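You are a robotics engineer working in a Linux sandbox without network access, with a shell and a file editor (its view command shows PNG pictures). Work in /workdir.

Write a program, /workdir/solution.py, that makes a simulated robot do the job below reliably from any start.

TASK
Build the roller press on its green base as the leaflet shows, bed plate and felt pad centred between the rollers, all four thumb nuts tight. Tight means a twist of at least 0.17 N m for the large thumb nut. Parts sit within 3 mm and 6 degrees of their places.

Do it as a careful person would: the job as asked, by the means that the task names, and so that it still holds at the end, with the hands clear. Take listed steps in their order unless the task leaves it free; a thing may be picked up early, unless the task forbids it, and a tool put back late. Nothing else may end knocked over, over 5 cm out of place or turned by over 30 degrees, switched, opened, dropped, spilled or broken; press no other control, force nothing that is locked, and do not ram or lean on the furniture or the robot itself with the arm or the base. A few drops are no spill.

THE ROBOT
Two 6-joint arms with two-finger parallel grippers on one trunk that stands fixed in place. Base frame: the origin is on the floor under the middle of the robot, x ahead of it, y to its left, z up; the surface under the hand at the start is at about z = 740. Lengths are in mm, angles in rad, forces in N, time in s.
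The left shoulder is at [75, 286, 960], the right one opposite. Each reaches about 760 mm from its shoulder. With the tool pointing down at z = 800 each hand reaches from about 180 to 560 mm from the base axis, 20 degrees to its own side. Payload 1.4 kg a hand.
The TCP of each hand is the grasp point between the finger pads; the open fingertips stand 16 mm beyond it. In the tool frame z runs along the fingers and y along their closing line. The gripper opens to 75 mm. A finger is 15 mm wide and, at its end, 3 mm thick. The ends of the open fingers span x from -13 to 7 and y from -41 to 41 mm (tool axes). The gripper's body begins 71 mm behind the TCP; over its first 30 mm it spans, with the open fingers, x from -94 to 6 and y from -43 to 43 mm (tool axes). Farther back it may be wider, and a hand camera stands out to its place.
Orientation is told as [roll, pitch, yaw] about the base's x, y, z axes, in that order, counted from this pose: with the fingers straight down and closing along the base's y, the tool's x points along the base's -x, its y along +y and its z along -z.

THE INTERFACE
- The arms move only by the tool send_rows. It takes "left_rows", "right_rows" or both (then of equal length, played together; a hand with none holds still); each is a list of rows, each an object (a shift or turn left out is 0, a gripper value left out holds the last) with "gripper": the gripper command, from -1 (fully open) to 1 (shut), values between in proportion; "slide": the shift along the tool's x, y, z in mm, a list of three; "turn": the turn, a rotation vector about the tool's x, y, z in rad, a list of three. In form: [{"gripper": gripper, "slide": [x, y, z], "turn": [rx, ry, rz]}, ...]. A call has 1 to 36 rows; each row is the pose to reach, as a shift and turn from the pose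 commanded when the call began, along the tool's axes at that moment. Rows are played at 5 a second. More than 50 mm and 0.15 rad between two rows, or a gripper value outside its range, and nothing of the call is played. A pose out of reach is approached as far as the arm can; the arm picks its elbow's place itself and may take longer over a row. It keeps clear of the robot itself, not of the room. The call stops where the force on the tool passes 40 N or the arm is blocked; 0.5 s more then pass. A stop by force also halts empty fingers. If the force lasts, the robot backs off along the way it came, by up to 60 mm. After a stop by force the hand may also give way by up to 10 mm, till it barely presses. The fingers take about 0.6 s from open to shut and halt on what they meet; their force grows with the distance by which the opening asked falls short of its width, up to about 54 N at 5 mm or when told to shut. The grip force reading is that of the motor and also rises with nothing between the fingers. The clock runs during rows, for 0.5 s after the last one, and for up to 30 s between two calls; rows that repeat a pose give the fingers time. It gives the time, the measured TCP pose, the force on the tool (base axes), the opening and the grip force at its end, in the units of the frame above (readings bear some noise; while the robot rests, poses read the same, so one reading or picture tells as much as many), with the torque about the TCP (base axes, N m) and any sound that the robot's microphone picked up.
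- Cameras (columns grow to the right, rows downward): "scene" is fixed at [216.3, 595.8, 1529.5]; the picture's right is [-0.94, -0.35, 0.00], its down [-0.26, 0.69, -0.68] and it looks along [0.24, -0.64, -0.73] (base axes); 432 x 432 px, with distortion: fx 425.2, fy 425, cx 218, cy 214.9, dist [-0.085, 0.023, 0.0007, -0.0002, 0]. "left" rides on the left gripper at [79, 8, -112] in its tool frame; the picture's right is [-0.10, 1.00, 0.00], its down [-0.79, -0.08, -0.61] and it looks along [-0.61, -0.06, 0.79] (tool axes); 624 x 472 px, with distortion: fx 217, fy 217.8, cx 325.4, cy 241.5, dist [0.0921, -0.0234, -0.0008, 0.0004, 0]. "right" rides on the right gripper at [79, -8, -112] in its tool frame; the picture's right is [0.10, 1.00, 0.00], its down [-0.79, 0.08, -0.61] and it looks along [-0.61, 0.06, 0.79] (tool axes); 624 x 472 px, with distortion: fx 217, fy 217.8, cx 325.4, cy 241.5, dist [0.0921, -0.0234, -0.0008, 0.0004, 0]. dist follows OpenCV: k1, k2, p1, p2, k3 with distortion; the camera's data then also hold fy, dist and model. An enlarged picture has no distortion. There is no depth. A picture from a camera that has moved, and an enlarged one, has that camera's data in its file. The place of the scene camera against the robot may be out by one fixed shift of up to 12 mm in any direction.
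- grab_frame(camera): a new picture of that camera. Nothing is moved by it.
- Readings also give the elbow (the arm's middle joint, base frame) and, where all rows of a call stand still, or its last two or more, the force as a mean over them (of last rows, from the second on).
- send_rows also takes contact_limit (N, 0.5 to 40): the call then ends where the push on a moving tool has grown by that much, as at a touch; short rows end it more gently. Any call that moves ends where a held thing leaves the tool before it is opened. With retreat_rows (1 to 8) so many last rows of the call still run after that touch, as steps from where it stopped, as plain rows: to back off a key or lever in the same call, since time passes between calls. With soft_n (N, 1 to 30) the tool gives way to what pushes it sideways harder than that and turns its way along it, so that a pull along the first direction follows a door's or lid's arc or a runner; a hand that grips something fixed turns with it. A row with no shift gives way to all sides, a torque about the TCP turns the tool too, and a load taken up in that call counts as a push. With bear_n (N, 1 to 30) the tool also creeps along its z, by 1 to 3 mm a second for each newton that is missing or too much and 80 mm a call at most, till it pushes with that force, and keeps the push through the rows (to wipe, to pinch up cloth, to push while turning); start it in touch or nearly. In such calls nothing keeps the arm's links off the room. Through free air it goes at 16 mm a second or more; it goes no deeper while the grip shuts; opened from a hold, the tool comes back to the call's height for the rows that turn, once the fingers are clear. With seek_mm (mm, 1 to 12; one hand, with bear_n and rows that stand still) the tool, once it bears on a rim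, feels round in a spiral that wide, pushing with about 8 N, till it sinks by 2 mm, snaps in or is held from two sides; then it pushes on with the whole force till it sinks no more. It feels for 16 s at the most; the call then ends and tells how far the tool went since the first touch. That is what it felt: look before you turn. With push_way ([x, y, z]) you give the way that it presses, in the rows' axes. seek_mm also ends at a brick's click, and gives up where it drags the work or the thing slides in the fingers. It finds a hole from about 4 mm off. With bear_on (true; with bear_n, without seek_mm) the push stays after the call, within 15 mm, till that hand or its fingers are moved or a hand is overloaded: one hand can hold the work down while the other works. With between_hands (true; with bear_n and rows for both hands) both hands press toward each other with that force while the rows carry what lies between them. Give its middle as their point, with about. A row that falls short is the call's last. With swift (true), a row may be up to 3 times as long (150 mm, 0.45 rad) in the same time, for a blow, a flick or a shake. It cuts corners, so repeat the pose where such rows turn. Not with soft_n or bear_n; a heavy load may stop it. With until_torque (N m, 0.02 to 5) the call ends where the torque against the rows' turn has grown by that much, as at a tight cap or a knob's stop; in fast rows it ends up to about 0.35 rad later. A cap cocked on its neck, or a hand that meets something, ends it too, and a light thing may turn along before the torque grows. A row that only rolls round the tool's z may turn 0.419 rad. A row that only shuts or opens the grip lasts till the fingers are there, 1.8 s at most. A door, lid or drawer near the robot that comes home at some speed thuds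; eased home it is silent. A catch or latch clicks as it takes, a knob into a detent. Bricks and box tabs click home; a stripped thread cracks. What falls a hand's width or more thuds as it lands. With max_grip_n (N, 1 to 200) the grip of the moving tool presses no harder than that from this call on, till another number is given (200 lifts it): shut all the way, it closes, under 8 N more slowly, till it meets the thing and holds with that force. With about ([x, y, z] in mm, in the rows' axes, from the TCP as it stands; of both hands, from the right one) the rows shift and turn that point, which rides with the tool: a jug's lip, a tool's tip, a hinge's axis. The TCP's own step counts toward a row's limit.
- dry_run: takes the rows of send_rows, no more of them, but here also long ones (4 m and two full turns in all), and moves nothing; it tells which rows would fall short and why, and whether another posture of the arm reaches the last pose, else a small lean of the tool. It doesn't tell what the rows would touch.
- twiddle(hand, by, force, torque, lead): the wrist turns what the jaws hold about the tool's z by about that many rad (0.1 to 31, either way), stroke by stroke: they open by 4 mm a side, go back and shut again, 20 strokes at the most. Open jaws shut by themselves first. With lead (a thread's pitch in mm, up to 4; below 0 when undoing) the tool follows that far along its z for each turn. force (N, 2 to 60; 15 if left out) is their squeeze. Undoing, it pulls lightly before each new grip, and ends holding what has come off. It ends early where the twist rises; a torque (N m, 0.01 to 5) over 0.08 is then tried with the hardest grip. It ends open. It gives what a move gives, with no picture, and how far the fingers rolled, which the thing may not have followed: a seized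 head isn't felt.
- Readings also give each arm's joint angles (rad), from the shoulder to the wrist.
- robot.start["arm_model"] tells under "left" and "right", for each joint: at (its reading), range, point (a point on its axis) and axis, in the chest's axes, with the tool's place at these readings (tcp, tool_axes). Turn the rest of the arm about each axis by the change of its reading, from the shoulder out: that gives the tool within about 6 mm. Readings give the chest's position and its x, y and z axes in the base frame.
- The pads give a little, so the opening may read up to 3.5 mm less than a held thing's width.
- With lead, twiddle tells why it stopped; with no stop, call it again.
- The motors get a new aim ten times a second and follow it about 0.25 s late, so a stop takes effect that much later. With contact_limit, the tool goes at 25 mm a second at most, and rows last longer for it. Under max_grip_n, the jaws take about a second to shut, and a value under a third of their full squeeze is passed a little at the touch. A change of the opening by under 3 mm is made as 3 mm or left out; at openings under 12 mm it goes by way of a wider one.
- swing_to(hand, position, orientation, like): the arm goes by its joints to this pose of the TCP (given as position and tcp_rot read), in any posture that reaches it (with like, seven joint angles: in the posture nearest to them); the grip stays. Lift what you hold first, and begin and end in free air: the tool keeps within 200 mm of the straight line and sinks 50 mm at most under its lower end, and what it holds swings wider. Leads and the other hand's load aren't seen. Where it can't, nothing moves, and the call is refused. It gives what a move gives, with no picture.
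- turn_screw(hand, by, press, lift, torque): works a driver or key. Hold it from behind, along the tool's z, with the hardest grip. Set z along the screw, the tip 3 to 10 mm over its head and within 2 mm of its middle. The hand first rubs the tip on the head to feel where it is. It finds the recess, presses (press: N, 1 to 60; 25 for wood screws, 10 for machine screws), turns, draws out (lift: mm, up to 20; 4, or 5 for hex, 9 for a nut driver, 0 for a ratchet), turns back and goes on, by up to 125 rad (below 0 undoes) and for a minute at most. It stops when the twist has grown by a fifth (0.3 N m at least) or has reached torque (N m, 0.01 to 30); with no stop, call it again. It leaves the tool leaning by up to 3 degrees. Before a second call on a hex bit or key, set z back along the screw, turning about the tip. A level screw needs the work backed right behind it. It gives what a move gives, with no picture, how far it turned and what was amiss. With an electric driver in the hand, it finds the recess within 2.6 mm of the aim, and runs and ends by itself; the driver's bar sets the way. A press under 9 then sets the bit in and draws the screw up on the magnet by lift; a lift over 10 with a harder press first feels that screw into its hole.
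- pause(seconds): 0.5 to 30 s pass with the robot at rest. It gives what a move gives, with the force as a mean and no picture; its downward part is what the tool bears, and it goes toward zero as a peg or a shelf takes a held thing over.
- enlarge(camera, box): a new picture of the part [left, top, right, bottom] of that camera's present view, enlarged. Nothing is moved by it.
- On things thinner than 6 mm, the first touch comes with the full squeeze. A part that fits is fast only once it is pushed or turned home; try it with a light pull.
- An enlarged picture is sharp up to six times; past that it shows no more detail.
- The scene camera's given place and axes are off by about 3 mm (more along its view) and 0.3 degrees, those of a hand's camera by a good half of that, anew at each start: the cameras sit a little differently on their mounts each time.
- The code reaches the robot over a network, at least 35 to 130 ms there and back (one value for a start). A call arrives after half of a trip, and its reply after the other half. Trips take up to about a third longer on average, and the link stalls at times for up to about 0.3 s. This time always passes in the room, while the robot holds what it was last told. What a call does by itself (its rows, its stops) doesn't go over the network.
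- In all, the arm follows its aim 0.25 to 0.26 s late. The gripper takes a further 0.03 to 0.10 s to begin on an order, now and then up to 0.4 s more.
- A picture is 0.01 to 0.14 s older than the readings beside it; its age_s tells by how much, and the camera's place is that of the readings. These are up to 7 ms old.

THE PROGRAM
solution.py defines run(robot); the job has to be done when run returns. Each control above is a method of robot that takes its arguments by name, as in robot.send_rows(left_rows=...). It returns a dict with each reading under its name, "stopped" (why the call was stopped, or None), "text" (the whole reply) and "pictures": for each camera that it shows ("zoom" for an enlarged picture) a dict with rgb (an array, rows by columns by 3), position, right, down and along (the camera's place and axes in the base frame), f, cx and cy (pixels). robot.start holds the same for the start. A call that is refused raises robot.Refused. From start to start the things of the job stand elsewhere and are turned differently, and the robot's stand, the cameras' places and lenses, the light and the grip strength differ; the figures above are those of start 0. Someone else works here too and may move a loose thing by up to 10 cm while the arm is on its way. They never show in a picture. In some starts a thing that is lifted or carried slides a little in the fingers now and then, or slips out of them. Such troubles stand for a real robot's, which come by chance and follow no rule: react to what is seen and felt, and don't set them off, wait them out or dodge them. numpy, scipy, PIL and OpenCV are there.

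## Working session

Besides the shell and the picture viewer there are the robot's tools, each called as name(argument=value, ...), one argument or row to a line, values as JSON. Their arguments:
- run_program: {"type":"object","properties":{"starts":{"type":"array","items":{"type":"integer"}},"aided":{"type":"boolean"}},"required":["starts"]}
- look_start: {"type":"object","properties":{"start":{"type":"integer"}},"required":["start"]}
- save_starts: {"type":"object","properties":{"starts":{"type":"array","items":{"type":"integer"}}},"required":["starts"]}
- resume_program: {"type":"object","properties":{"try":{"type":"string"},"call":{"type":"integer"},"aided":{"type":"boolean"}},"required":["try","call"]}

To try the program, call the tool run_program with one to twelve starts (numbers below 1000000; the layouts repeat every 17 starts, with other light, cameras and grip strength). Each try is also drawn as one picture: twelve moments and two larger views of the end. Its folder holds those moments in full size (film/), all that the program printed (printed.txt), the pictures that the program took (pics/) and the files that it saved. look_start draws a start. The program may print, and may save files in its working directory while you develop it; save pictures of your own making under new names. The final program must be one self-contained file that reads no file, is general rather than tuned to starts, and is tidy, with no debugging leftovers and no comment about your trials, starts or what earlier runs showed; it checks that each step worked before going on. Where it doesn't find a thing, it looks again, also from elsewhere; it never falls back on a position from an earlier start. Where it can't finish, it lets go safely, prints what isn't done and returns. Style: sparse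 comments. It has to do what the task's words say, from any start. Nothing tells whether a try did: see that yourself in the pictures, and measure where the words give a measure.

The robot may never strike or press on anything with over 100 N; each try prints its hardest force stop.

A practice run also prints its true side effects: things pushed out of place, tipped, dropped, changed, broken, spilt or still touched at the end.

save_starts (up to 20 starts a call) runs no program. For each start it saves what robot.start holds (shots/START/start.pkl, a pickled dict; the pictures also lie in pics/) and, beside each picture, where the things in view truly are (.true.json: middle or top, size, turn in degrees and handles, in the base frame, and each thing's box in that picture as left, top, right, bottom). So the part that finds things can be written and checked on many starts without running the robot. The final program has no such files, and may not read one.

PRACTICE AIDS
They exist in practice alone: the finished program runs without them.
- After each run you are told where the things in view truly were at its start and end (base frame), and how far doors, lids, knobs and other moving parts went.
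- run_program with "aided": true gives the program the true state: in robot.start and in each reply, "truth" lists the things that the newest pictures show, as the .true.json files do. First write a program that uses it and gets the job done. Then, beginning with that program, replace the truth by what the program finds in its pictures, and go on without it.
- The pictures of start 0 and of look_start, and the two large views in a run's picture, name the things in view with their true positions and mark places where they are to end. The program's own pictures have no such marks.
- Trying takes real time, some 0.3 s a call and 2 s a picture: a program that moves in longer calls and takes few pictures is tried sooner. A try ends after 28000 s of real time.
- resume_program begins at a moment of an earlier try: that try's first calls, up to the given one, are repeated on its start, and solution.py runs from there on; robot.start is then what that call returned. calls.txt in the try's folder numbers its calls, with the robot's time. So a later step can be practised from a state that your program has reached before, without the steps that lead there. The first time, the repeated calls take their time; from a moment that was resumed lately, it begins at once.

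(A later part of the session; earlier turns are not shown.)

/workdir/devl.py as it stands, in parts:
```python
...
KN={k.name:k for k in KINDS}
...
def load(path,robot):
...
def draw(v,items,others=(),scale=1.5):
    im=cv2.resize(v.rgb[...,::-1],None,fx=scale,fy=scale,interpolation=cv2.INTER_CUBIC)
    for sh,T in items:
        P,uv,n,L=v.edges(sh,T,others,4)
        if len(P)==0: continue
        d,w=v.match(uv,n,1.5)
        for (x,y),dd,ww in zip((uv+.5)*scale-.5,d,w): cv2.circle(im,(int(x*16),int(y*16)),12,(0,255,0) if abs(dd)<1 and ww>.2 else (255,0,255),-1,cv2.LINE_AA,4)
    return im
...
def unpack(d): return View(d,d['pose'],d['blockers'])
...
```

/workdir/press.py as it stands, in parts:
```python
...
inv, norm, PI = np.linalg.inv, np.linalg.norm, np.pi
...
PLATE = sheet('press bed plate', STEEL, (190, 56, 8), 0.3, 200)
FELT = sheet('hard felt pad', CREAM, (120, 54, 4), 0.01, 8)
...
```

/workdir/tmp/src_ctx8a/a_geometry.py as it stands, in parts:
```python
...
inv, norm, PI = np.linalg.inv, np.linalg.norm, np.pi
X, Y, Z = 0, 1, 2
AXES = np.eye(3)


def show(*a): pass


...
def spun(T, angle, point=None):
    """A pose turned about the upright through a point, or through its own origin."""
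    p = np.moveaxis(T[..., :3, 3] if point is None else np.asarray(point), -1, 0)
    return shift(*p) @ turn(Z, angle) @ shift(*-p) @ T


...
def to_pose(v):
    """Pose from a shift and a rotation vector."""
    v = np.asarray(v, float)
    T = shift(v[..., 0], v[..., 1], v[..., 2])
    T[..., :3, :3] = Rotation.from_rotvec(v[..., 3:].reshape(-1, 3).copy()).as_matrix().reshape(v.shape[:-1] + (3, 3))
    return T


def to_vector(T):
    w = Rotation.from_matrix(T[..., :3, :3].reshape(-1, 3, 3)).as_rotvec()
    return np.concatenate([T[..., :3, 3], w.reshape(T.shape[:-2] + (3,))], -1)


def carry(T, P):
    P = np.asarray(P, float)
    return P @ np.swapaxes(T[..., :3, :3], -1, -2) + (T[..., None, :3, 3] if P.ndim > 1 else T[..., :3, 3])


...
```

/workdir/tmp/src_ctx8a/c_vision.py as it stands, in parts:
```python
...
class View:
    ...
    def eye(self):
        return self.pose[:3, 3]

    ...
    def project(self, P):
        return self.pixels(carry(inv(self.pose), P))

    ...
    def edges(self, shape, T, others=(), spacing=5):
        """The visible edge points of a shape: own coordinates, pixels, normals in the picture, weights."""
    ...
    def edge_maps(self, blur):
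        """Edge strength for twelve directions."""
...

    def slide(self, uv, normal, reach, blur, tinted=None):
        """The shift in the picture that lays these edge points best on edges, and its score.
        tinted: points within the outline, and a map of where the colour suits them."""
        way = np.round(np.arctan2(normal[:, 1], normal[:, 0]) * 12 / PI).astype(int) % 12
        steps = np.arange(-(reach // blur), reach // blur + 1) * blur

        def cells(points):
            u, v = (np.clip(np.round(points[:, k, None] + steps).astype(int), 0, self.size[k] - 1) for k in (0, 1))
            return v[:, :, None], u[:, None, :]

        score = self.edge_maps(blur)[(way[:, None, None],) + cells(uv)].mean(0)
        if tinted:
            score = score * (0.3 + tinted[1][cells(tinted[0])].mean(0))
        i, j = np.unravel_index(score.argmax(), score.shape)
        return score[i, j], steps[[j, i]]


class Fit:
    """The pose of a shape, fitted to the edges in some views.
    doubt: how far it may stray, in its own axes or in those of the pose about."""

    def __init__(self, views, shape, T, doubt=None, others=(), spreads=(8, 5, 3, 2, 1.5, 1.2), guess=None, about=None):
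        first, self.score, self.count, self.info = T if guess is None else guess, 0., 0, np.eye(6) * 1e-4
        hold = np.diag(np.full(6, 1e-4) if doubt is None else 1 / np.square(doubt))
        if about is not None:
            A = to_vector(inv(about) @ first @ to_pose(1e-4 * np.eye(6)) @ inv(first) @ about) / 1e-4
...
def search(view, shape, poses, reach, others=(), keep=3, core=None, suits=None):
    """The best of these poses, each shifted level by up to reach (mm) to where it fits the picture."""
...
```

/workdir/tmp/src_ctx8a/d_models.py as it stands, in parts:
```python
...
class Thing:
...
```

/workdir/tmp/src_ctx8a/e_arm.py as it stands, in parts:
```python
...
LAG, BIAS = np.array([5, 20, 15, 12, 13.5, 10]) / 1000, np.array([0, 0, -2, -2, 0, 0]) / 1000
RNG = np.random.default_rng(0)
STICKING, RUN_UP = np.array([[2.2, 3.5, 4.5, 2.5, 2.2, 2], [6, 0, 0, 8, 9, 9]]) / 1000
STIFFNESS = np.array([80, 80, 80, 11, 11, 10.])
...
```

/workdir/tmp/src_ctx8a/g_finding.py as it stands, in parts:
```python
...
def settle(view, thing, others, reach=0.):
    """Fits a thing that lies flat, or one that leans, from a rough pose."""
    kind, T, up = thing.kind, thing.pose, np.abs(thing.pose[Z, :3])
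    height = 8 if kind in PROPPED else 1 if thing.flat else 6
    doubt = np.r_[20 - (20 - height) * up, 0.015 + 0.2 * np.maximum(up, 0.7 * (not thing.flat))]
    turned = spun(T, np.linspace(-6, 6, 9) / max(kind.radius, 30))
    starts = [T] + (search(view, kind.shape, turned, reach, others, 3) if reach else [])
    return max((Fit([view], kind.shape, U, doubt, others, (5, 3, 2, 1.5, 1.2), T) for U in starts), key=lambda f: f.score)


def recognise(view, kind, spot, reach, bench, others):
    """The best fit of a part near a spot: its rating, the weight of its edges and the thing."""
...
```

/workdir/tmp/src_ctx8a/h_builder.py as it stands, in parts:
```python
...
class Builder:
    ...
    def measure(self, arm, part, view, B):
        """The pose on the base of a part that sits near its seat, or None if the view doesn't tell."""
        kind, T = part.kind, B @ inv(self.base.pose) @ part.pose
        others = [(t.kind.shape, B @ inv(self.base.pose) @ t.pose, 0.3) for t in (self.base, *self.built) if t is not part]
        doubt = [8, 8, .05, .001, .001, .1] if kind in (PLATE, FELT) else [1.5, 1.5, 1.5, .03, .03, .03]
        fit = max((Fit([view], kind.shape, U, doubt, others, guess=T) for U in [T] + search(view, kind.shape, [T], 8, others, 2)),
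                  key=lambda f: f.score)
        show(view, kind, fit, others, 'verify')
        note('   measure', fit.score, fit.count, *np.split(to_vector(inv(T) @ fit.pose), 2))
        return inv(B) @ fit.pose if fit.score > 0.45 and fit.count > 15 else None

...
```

View /workdir/tmp/m.png

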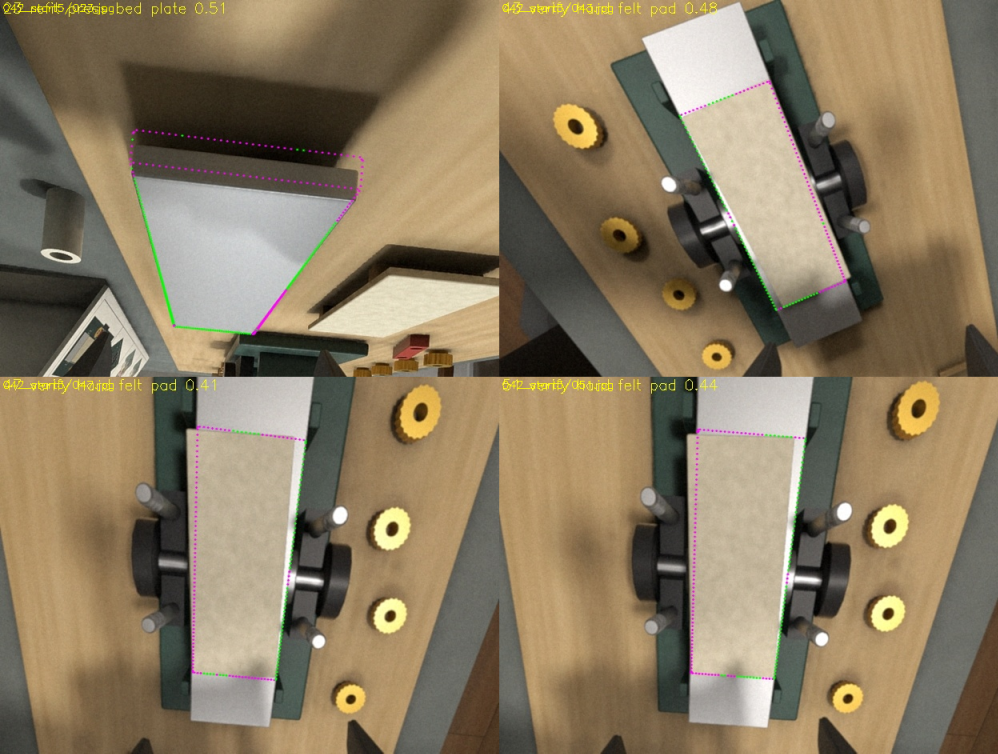

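```bash
cd /workdir; python - <<'E'
import re
p='src/c_vision.py'; s=open(p).read()
s=s.replace('''    def slide(self, uv, normal, reach, blur, tinted=None):''','''    def edginess(self, u, v, normal, blur):
        """Edge strength at some pixels; the first axis counts the edge points, which have these normals."""
        way = np.round(np.arctan2(normal[:, 1], normal[:, 0]) * 12 / PI).astype(int) % 12
        u, v = (np.clip(np.round(c).astype(int), 0, size - 1) for c, size in zip((u, v), self.size))
        return self.edge_maps(blur)[way.reshape((-1,) + (1,) * (u.ndim - 1)), v, u]

    def slide(self, uv, normal, reach, blur, tinted=None):''')
s=s.rstrip('\n')+'''


def scatter(view, shape, T, spread, others=(), keep=5):
    """Poses near a given one that fit the picture best, all unlike each other. spread: how far to look, in its own axes."""
    P, _, n, w = view.edges(shape, T, others, 9)
    if len(P) < 8:
        return []
    U = T @ to_pose(RNG.uniform(-1, 1, (2500, 6)) * spread)
    for blur, count in ((5, 25), (2, keep)):
        uv = view.project(carry(U, P))
        score, best = w @ view.edginess(*uv.T, n, blur), []
        for _ in range(count):
            best.append(U[score.argmax()])
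            score[np.abs(((uv - uv[score.argmax()]) * n).sum(-1)).mean(1) < 0.5 * blur + 0.5] = 0
        U = (np.array(best)[:, None] @ to_pose(RNG.normal(0, 0.1, (count, 100, 6)) * spread)).reshape(-1, 4, 4)
    return best


'''
open(p,'w').write(s)
p='src/e_arm.py'; s=open(p).read(); s=s.replace("RNG = np.random.default_rng(0)\n",""); open(p,'w').write(s)
p='src/a_geometry.py'; s=open(p).read(); s=s.replace("AXES = np.eye(3)\n","AXES = np.eye(3)\nRNG = np.random.default_rng(0)\n"); open(p,'w').write(s)
E
./build.sh; cat > t6.py <<'E'
from devl import *
import glob
for f,sp,dt in (('runs/042_start5/dbg/023.pkl',[10,10,3,.01,.01,.08],[20,20,8,.015,.015,.2]),)+tuple((f'runs/042_start3/dbg/0{k}.pkl',[8,6,0,0,0,.1],[8,8,.05,.001,.001,.1]) for k in (43,47,49,51,53)):
    d,k,T,others,tag=pickle.load(open(f,'rb')); v=unpack(d); kind=KN[k]
    for rep in range(3):
        t=time.process_time()
        c=scatter(v,kind.shape,T,np.array(sp),others); t1=time.process_time()-t
        fits=[Fit([v],kind.shape,U,dt,others,(3,2,1.5,1.2),T) for U in c]
        b=max(fits,key=lambda f:f.score)
        print(f[-14:],tag,k,[round(x.score,2) for x in fits],to_vector(inv(T)@b.pose),round(t1,2),round(time.process_time()-t,2))
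E
python t6.py
```

```text
t5/dbg/023.pkl refit press bed plate [np.float64(0.93), np.float64(0.93), np.float64(0.93), np.float64(0.93), np.float64(0.85)] [ 4.813 -0.12  -0.352 -0.006  0.007 -0.003] 0.27 0.37
t5/dbg/023.pkl refit press bed plate [np.float64(0.93), np.float64(0.86), np.float64(0.93), np.float64(0.93), np.float64(0.93)] [ 4.815 -0.121 -0.352 -0.006  0.007 -0.003] 0.21 0.31
t5/dbg/023.pkl refit press bed plate [np.float64(0.93), np.float64(0.92), np.float64(0.93), np.float64(0.93), np.float64(0.93)] [ 4.812 -0.12  -0.351 -0.006  0.007 -0.003] 0.2 0.29
t3/dbg/043.pkl verify hard felt pad [np.float64(0.84), np.float64(0.83), np.float64(0.84), np.float64(0.48), np.float64(0.84)] [ 0.218 -2.988 -0.001 -0.    -0.     0.038] 0.14 0.19
t3/dbg/043.pkl verify hard felt pad [np.float64(0.84), np.float64(0.84), np.float64(0.84), np.float64(0.55), np.float64(0.83)] [ 0.216 -2.988 -0.001 -0.    -0.     0.038] 0.09 0.14
t3/dbg/043.pkl verify hard felt pad [np.float64(0.84), np.float64(0.84), np.float64(0.84), np.float64(0.85), np.float64(0.49)] [ 0.244 -2.986 -0.002 -0.    -0.     0.038] 0.09 0.14
t3/dbg/047.pkl verify hard felt pad [np.float64(0.81), np.float64(0.81), np.float64(0.62), np.float64(0.62), np.float64(0.61)] [ 0.044 -3.066  0.    -0.     0.     0.043] 0.14 0.19
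t3/dbg/047.pkl verify hard felt pad [np.float64(0.81), np.float64(0.62), np.float64(0.82), np.float64(0.63), np.float64(0.62)] [ 0.047 -3.066  0.    -0.     0.     0.043] 0.1 0.15
t3/dbg/047.pkl verify hard felt pad [np.float64(0.81), np.float64(0.62), np.float64(0.61), np.float64(0.63), np.float64(0.64)] [ 0.044 -3.066  0.    -0.     0.     0.043] 0.1 0.15
t3/dbg/049.pkl verify hard felt pad [np.float64(0.89), np.float64(0.89), np.float64(0.63), np.float64(0.6), np.float64(0.89)] [ 0.39  -2.876  0.002 -0.     0.     0.044] 0.15 0.21
t3/dbg/049.pkl verify hard felt pad [np.float64(0.89), np.float64(0.89), np.float64(0.62), np.float64(0.89), np.float64(0.89)] [ 0.39  -2.876  0.002 -0.     0.     0.044] 0.11 0.16
t3/dbg/049.pkl verify hard felt pad [np.float64(0.89), np.float64(0.89), np.float64(0.6), np.float64(0.63), np.float64(0.62)] [ 0.39  -2.876  0.002 -0.     0.     0.044] 0.11 0.17
t3/dbg/051.pkl verify hard felt pad [np.float64(0.85), np.float64(0.62), np.float64(0.62), np.float64(0.62), np.float64(0.85)] [ 0.74  -2.962 -0.    -0.     0.     0.043] 0.15 0.2
t3/dbg/051.pkl verify hard felt pad [np.float64(0.85), np.float64(0.62), np.float64(0.6), np.float64(0.85), np.float64(0.85)] [ 0.74  -2.962 -0.    -0.     0.     0.043] 0.1 0.15
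t3/dbg/051.pkl verify hard felt pad [np.float64(0.85), np.float64(0.62), np.float64(0.62), np.float64(0.85), np.float64(0.85)] [ 0.74  -2.962 -0.    -0.     0.     0.043] 0.1 0.15
t3/dbg/053.pkl verify hard felt pad [np.float64(0.89), np.float64(0.63), np.float64(0.64), np.float64(0.89), np.float64(0.65)] [-0.018 -2.975  0.004 -0.     0.     0.043] 0.16 0.21
t3/dbg/053.pkl verify hard felt pad [np.float64(0.89), np.float64(0.63), np.float64(0.63), np.float64(0.64), np.float64(0.89)] [-0.018 -2.976  0.004 -0.     0.     0.043] 0.1 0.15
t3/dbg/053.pkl verify hard felt pad [np.float64(0.89), np.float64(0.65), np.float64(0.89), np.float64(0.89), np.float64(0.63)] [-0.018 -2.975  0.004 -0.     0.     0.043] 0.1 0.15
```

```bash
cd /workdir; python - <<'E'
p='src/c_vision.py'; s=open(p).read()
old=s[s.index('    def edginess('):s.index('class Fit:')]
new='''    def cells(self, u, v):
        return tuple(np.clip(np.round(c).astype(int), 0, size - 1) for c, size in zip((v, u), self.size[::-1]))

    def edginess(self, u, v, normal, blur):
        """Edge strength at some pixels; the first axis counts the edge points, which have these normals."""
        way = np.round(np.arctan2(normal[:, 1], normal[:, 0]) * 12 / PI).astype(int) % 12
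        return self.edge_maps(blur)[(way.reshape((-1,) + (1,) * (u.ndim - 1)),) + self.cells(u, v)]

    def slide(self, uv, normal, reach, blur, tinted=None):
        """The shift in the picture that lays these edge points best on edges, and its score.
        tinted: points within the outline, and a map of where the colour suits them."""
        steps = np.arange(-(reach // blur), reach // blur + 1) * blur

        def shifted(points):
            return points[:, 0, None, None] + steps, points[:, 1, None, None] + steps[:, None]

        score = self.edginess(*shifted(uv), normal, blur).mean(0)
        if tinted:
            score = score * (0.3 + tinted[1][self.cells(*shifted(tinted[0]))].mean(0))
        i, j = np.unravel_index(score.argmax(), score.shape)
        return score[i, j], steps[[j, i]]


'''
s=s.replace(old,new); open(p,'w').write(s)
p='src/g_finding.py'; s=open(p).read()
old=s[s.index("    turned = spun(T, np.linspace(-6, 6, 9)"):s.index("    return max((Fit([view], kind.shape, U, doubt, others, (5")]
new='''    starts = [T]
    if reach:
        starts += search(view, kind.shape, spun(T, np.linspace(-6, 6, 9) / max(kind.radius, 30)), reach, others, 2)
        starts += scatter(view, kind.shape, T, np.r_[np.minimum(doubt[:3] / 2, reach), doubt[3:] * reach / max(kind.radius, 30) / 0.2], others, 3)
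'''
s=s.replace(old,new); open(p,'w').write(s)
p='src/h_builder.py'; s=open(p).read()
old=s[s.index("        doubt = [8, 8, .05, .001"):s.index("        show(view, kind, fit, others, 'verify')")]
new='''        doubt = np.array([8, 8, .05, .001, .001, .1] if kind in (PLATE, FELT) else [1.5, 1.5, 1.5, .03, .03, .03])
        starts = [T] + search(view, kind.shape, [T], 8, others, 2) + scatter(view, kind.shape, T, doubt, others)
        fit = max((Fit([view], kind.shape, U, doubt, others, (4, 3, 2, 1.5, 1.2), T) for U in starts), key=lambda f: f.score)
'''
s=s.replace(old,new); open(p,'w').write(s)
E
./build.sh; cat > t6.py <<'E'
from devl import *
import glob,collections
R=collections.defaultdict(list)
for f in sorted(glob.glob(f'runs/042_start{sys.argv[1]}/dbg/*.pkl')):
    d,k,T,others,tag=pickle.load(open(f,'rb'))
    if tag not in('refit','verify'): continue
    v=unpack(d); kind=KN[k]
    if tag=='refit':
        s0=Fit([v],kind.shape,T,None,others,(1.2,)).score
        U=T@to_pose(np.r_[RNG.uniform(-3,3,3)*(1-np.abs(T[Z,:3])),RNG.uniform(-.04,.04)*T[Z,:3]])
        b=settle(v,Thing(kind,U,abs(T[Z,:3]).max()>.99),others,10)
    else:
        doubt = np.array([8, 8, .05, .001, .001, .1] if kind in (PLATE, FELT) else [1.5, 1.5, 1.5, .03, .03, .03])
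        s0=Fit([v],kind.shape,T,doubt,others,(1.2,)).score
        starts = [T] + search(v, kind.shape, [T], 8, others, 2) + scatter(v, kind.shape, T, doubt, others)
        b = max((Fit([v], kind.shape, U, doubt, others, (4, 3, 2, 1.5, 1.2), T) for U in starts), key=lambda f: f.score)
    e=to_vector(inv(T)@b.pose); R[tag].append(norm(e[:3]))
    if norm(e[:3])>1.0 or abs(b.score-s0)>.12: print(f[9:],tag,k,'%.2f %.2f'%(s0,b.score),e.round(2))
print({k:(len(v),round(np.median(v),2)) for k,v in R.items()})
E
nproc; for s in 1 3 5 6 10 14; do python t6.py $s > tmp/o$s.txt 2>&1 & done; wait; cat tmp/o{1,3,5,6,10,14}.txt
```

```text
2
start1/dbg/002.pkl refit large thumb nut 0.00 0.83 [ 0.04  0.   -0.09  0.    0.   -0.02]
start1/dbg/005.pkl refit large thumb nut 0.00 0.90 [ 0.04  0.02 -0.1  -0.    0.   -0.04]
start1/dbg/011.pkl refit large thumb nut 0.18 0.91 [ 0.07  0.01 -0.1  -0.    0.   -0.03]
start1/dbg/038.pkl refit drive roller 0.03 0.74 [-11.65   0.24  -0.27   0.     0.     0.  ]
start1/dbg/039.pkl refit drive roller 0.00 0.75 [ 0.02  0.02 -0.01 -0.    0.    0.  ]
start1/dbg/053.pkl refit hard felt pad 0.74 0.81 [ 1.14  0.04 -0.09 -0.    0.    0.  ]
start1/dbg/062.pkl refit white spacer 0.00 1.00 [ 0.   -0.02 -0.03 -0.    0.    0.04]
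start1/dbg/080.pkl refit white spacer 0.00 0.85 [ 0.02  0.01 -0.07  0.    0.    0.01]
start1/dbg/086.pkl refit white spacer 0.00 1.00 [-0.02 -0.02  0.05 -0.    0.   -0.01]
start1/dbg/106.pkl refit plain steel roller 0.01 0.85 [-0.04 -0.    0.06 -0.    0.    0.  ]
start1/dbg/117.pkl verify hard felt pad 0.66 0.81 [-0.01  0.75 -0.   -0.    0.   -0.01]
start1/dbg/131.pkl refit large thumb nut 0.00 0.86 [ 0.02 -0.   -0.07  0.   -0.   -0.04]
start1/dbg/138.pkl refit large thumb nut 0.00 0.84 [ 0.02 -0.   -0.07  0.    0.    0.03]
start1/dbg/147.pkl refit large thumb nut 0.00 0.94 [-0.01  0.01 -0.03  0.    0.    0.03]
{'refit': (25, np.float64(0.07)), 'verify': (26, np.float64(0.2))}
start3/dbg/017.pkl refit drive roller 0.00 0.74 [-0.01  0.    0.01 -0.    0.   -0.  ]
start3/dbg/023.pkl refit press bed plate 0.75 0.91 [-11.14  -0.22   0.72  -0.    -0.02  -0.01]
start3/dbg/028.pkl verify press bed plate 0.43 0.73 [-1.05 -0.81 -0.    0.    0.    0.  ]
start3/dbg/043.pkl verify hard felt pad 0.48 0.84 [ 0.22 -2.99 -0.   -0.   -0.    0.04]
start3/dbg/047.pkl verify hard felt pad 0.41 0.81 [ 0.04 -3.07  0.   -0.    0.    0.04]
start3/dbg/049.pkl verify hard felt pad 0.44 0.89 [ 0.39 -2.88  0.   -0.    0.    0.04]
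start3/dbg/051.pkl verify hard felt pad 0.44 0.85 [ 0.74 -2.96 -0.   -0.    0.    0.04]
start3/dbg/053.pkl verify hard felt pad 0.42 0.89 [-0.02 -2.98  0.   -0.    0.    0.04]
{'refit': (5, np.float64(0.01)), 'verify': (14, np.float64(0.16))}
start5/dbg/017.pkl refit drive roller 0.00 0.80 [ 0.  0. -0.  0.  0.  0.]
start5/dbg/023.pkl refit press bed plate 0.50 0.93 [ 4.81 -0.12 -0.35 -0.01  0.01 -0.  ]
{'refit': (4, np.float64(0.08)), 'verify': (3, np.float64(0.1))}
start6/dbg/023.pkl refit drive roller 0.00 0.85 [-0.  0. -0.  0.  0. -0.]
start6/dbg/046.pkl verify hard felt pad 0.60 0.78 [-0.02 -1.09 -0.01 -0.    0.    0.  ]
start6/dbg/050.pkl verify hard felt pad 0.61 0.85 [ 0.07 -0.79 -0.    0.    0.   -0.01]
start6/dbg/056.pkl refit white spacer 0.00 0.99 [ 0.05  0.01 -0.17 -0.   -0.    0.02]
start6/dbg/062.pkl refit white spacer 0.18 0.92 [-0.08  0.    0.07 -0.   -0.    0.02]
start6/dbg/072.pkl refit white spacer 0.00 0.96 [-0.02 -0.    0.08 -0.    0.   -0.  ]
start6/dbg/078.pkl refit white spacer 0.14 0.91 [-0.57 -0.03 -0.18 -0.   -0.    0.  ]
start6/dbg/082.pkl refit white spacer 0.00 0.89 [-0.1  -0.   -0.22  0.    0.    0.  ]
start6/dbg/102.pkl refit plain steel roller 0.00 0.73 [-0.05  0.01  0.08 -0.    0.   -0.  ]
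start6/dbg/118.pkl verify press bed plate 0.74 0.75 [ 1.46 -0.   -0.   -0.   -0.    0.  ]
start6/dbg/133.pkl refit large thumb nut 0.18 0.93 [ 0.06 -0.01 -0.16 -0.   -0.   -0.08]
start6/dbg/140.pkl refit large thumb nut 0.20 0.84 [ 0.05 -0.   -0.08 -0.    0.    0.03]
start6/dbg/147.pkl refit large thumb nut 0.12 0.92 [ 0.02  0.02  0.03 -0.   -0.    0.03]
start6/dbg/167.pkl verify press bed plate 0.63 0.64 [ 1.38 -0.   -0.   -0.   -0.   -0.  ]
{'refit': (23, np.float64(0.08)), 'verify': (33, np.float64(0.08))}
start10/dbg/017.pkl refit drive roller 0.00 0.84 [-0.01 -0.    0.01  0.   -0.   -0.  ]
start10/dbg/023.pkl refit press bed plate 0.62 0.95 [-9.77 -0.03  0.12  0.   -0.   -0.  ]
start10/dbg/028.pkl verify press bed plate 0.64 0.93 [-6.36 -0.02 -0.01 -0.   -0.   -0.  ]
start10/dbg/030.pkl verify press bed plate 0.66 0.67 [ 1.56  0.   -0.    0.   -0.    0.  ]
start10/dbg/033.pkl verify press bed plate 0.68 0.83 [-0.   -0.36 -0.   -0.    0.    0.  ]
start10/dbg/036.pkl verify press bed plate 0.72 0.74 [-4.63  0.   -0.   -0.    0.    0.  ]
start10/dbg/043.pkl refit hard felt pad 0.80 0.79 [ 1.03  0.01 -0.07  0.    0.    0.  ]
start10/dbg/056.pkl refit white spacer 0.00 0.93 [ 0.39 -0.01 -0.26 -0.    0.   -0.01]
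start10/dbg/062.pkl refit white spacer 0.19 0.86 [ 0.01  0.01 -0.04 -0.    0.   -0.  ]
start10/dbg/065.pkl refit white spacer 0.00 0.96 [-0.03 -0.    0.03  0.   -0.   -0.02]
start10/dbg/071.pkl refit white spacer 0.00 0.86 [-0.01 -0.01  0.13  0.   -0.   -0.01]
start10/dbg/079.pkl refit white spacer 0.31 0.85 [ 0.16  0.04  0.44  0.   -0.   -0.  ]
start10/dbg/101.pkl refit plain steel roller 0.00 0.88 [ 0.02  0.   -0.02 -0.    0.   -0.  ]
start10/dbg/108.pkl verify hard felt pad 0.60 0.76 [-0.17 -0.59 -0.    0.    0.   -0.02]
start10/dbg/129.pkl refit large thumb nut 0.00 1.00 [ 0.    0.03 -0.05  0.    0.    0.02]
start10/dbg/136.pkl refit large thumb nut 0.00 0.83 [ 0.04 -0.   -0.08  0.   -0.    0.01]
start10/dbg/150.pkl refit large thumb nut 0.00 1.00 [-0.    0.   -0.04  0.    0.   -0.03]
{'refit': (22, np.float64(0.12)), 'verify': (33, np.float64(0.1))}
start14/dbg/002.pkl refit large thumb nut 0.00 0.89 [ 0.06 -0.01 -0.11 -0.   -0.    0.01]
start14/dbg/005.pkl refit large thumb nut 0.00 0.86 [ 0.04 -0.   -0.07  0.    0.   -0.03]
start14/dbg/008.pkl refit large thumb nut 0.00 0.83 [ 0.   -0.01 -0.01 -0.    0.    0.03]
start14/dbg/029.pkl refit drive roller 0.51 0.80 [ 0.02 -0.01 -0.02 -0.   -0.    0.  ]
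start14/dbg/052.pkl refit white spacer 0.00 0.92 [ 0.04  0.02  0.29  0.   -0.   -0.04]
start14/dbg/058.pkl refit white spacer 0.65 0.91 [-0.02  0.    0.01 -0.    0.   -0.03]
start14/dbg/064.pkl refit white spacer 0.00 0.83 [-0.05 -0.    0.15 -0.    0.    0.03]
start14/dbg/070.pkl refit white spacer 0.00 0.85 [-0.18 -0.01  0.08  0.    0.   -0.02]
start14/dbg/076.pkl refit brass saddle 0.18 0.45 [ 9.31 -0.05  5.18  0.03  0.02 -0.15]
start14/dbg/096.pkl refit plain steel roller 0.00 0.87 [ 0.63 -0.03 -1.32  0.12 -0.03  0.  ]
start14/dbg/104.pkl verify press bed plate 0.64 0.76 [ 1.1   0.01  0.   -0.    0.   -0.  ]
{'refit': (23, np.float64(0.14)), 'verify': (18, np.float64(0.19))}
```

```bash
cd /workdir; cat > t7.py <<'E'
from devl import *
ims=[]
for n in sys.argv[1:]:
    s,k=n.split('/'); d,k,T,others,tag=pickle.load(open(f'runs/042_start{s}/dbg/{k}.pkl','rb')); v=unpack(d); kind=KN[k]
    if tag=='refit': b=settle(v,Thing(kind,T,abs(T[Z,:3]).max()>.99),others,10)
    else:
        doubt = np.array([8, 8, .05, .001, .001, .1] if kind in (PLATE, FELT) else [1.5, 1.5, 1.5, .03, .03, .03])
        starts = [T] + search(v, kind.shape, [T], 8, others, 2) + scatter(v, kind.shape, T, doubt, others)
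        F=[Fit([v], kind.shape, U, doubt, others, (4, 3, 2, 1.5, 1.2), T) for U in starts]; b = max(F, key=lambda f: f.score)
        print([(round(f.score,2),round(f.count),to_vector(inv(T)@f.pose)[:2].round(1)) for f in F])
    im=cv2.resize(draw(v,[(kind.shape,b.pose)],others,1),(624,472)); print(n,b.score,to_vector(inv(T)@b.pose))
    ims.append(np.hstack([cv2.resize(draw(v,[(kind.shape,T)],others,1),(624,472)),im]))
cv2.imwrite('tmp/m.png',np.vstack(ims))
E
python t7.py 10/036 10/030 1/038; ./lq 042_start10 5 150 | grep -A32 "STEP deliver press bed" | cut -c1-130
```

```text
[(np.float64(0.73), 146, array([-0., -0.])), (np.float64(0.74), 143, array([-4.6, -0. ])), (np.float64(0.74), 143, array([-4.6,  0. ])), (np.float64(0.73), 146, array([-0., -0.])), (np.float64(0.74), 146, array([ 0., -0.])), (np.float64(0.74), 143, array([-4.6,  0. ])), (np.float64(0.74), 143, array([-4.6, -0. ]))]
10/036 0.7385820089587277 [-4.634  0.003 -0.001 -0.     0.     0.   ]
[(np.float64(0.66), 145, array([1.7, 0. ])), (np.float64(0.66), 141, array([5.8, 0. ])), (np.float64(0.66), 145, array([1.8, 0. ])), (np.float64(0.66), 141, array([5.8, 0. ])), (np.float64(0.66), 145, array([ 0.9, -0. ])), (np.float64(0.66), 141, array([5.8, 0. ])), (np.float64(0.66), 145, array([1.7, 0. ]))]
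10/030 0.6622352900409116 [ 5.841  0.004 -0.003  0.    -0.    -0.   ]
1/038 0.7006407355005725 [-11.794   0.045  -0.115   0.      0.003   0.   ]
STEP deliver press bed plate 446.3
 plan 9.53 [564.4 -182.9 758.1] r w56/75 41°/0.95>40°/1.42 d0
   refit 0.63 0.49 [-1.4 12 1.2] [-0.002 0.018 -0]
   gripped 55.2 60.1 [-1.2 -0 -1.3] [-0.002 -0.002 -0.001]
   held 0.6 [3.7 0.2 1.5] [0.005 0.018 0.018] 55.2
   held 0.63 [-0.018 -0.09 0.023] [0 -0.001 -0.002] 55.2
   base 0.53 [-0.1 -0.8 0.5] [-0.003 0.003 -0.001]
     TRUTH aligned [15 1.3 65] -1.0 1
   entered 1.79 -1.07 [-0.1 -1]
   WIGGLED -5.0 [3.5 0.5]
   seated 0.38 [-0.3 -1] [2 -29 0 17 23 0]
     TRUTH released [14 1.2 59] 0.0 0
   base 0.65 [-1.9 -0 -0.7] [0.003 0.004 -0]
   measure 0.64 152.61 [-5.8 -0.5 -0] [-0 -0 -0.002]
STEP centre 509.6
   base 0.87 [0.1 -0.3 -0.8] [-0.001 0 -0.001]
   measure 0.66 145.49 [3.1 -1.1 -0] [0 -0 -0.007]
  sheet [3.1 -1.1 59] -0.01
     TRUTH centre [14 1.2 59] 0.0 0
 adjust 2.64 l w56/75 0°/1.61>0°/1.61 @[450 110 808]
   base 0.83 [-0.6 -1.4 0.3] [-0.002 0 0]
   gripped 55.5 [0.4 0 -0.4] [-0.008 0.004 -0.004]
   moved [0.7 -0.2 1.2] [0.009 0.023 -0.001]
   base 0.74 [-0.5 -0.3 -0.3] [0.001 0 0]
   measure 0.7 145.48 [-7.2 0.4 -0] [-0 0 -0.003]
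  sheet [-7.2 0.4 59] -0.0
     TRUTH centre [18 0.3 59] 0.0 0
 adjust 3.94 l w56/75 0°/1.63>0°/1.63 @[448 100 808]
   base 0.83 [0.1 -1.3 0.1] [-0.003 -0.002 -0.001]
   gripped 55.5 [1.2 1 0.7] [-0.004 0.015 -0.001]
   moved [-0.1 0.2 1] [0 0.001 -0.001]
   base 0.78 [-0 0.1 -0.4] [0.002 -0 0]
   measure 0.73 146.34 [-8.7 -0 -0] [0 0 0.001]
```

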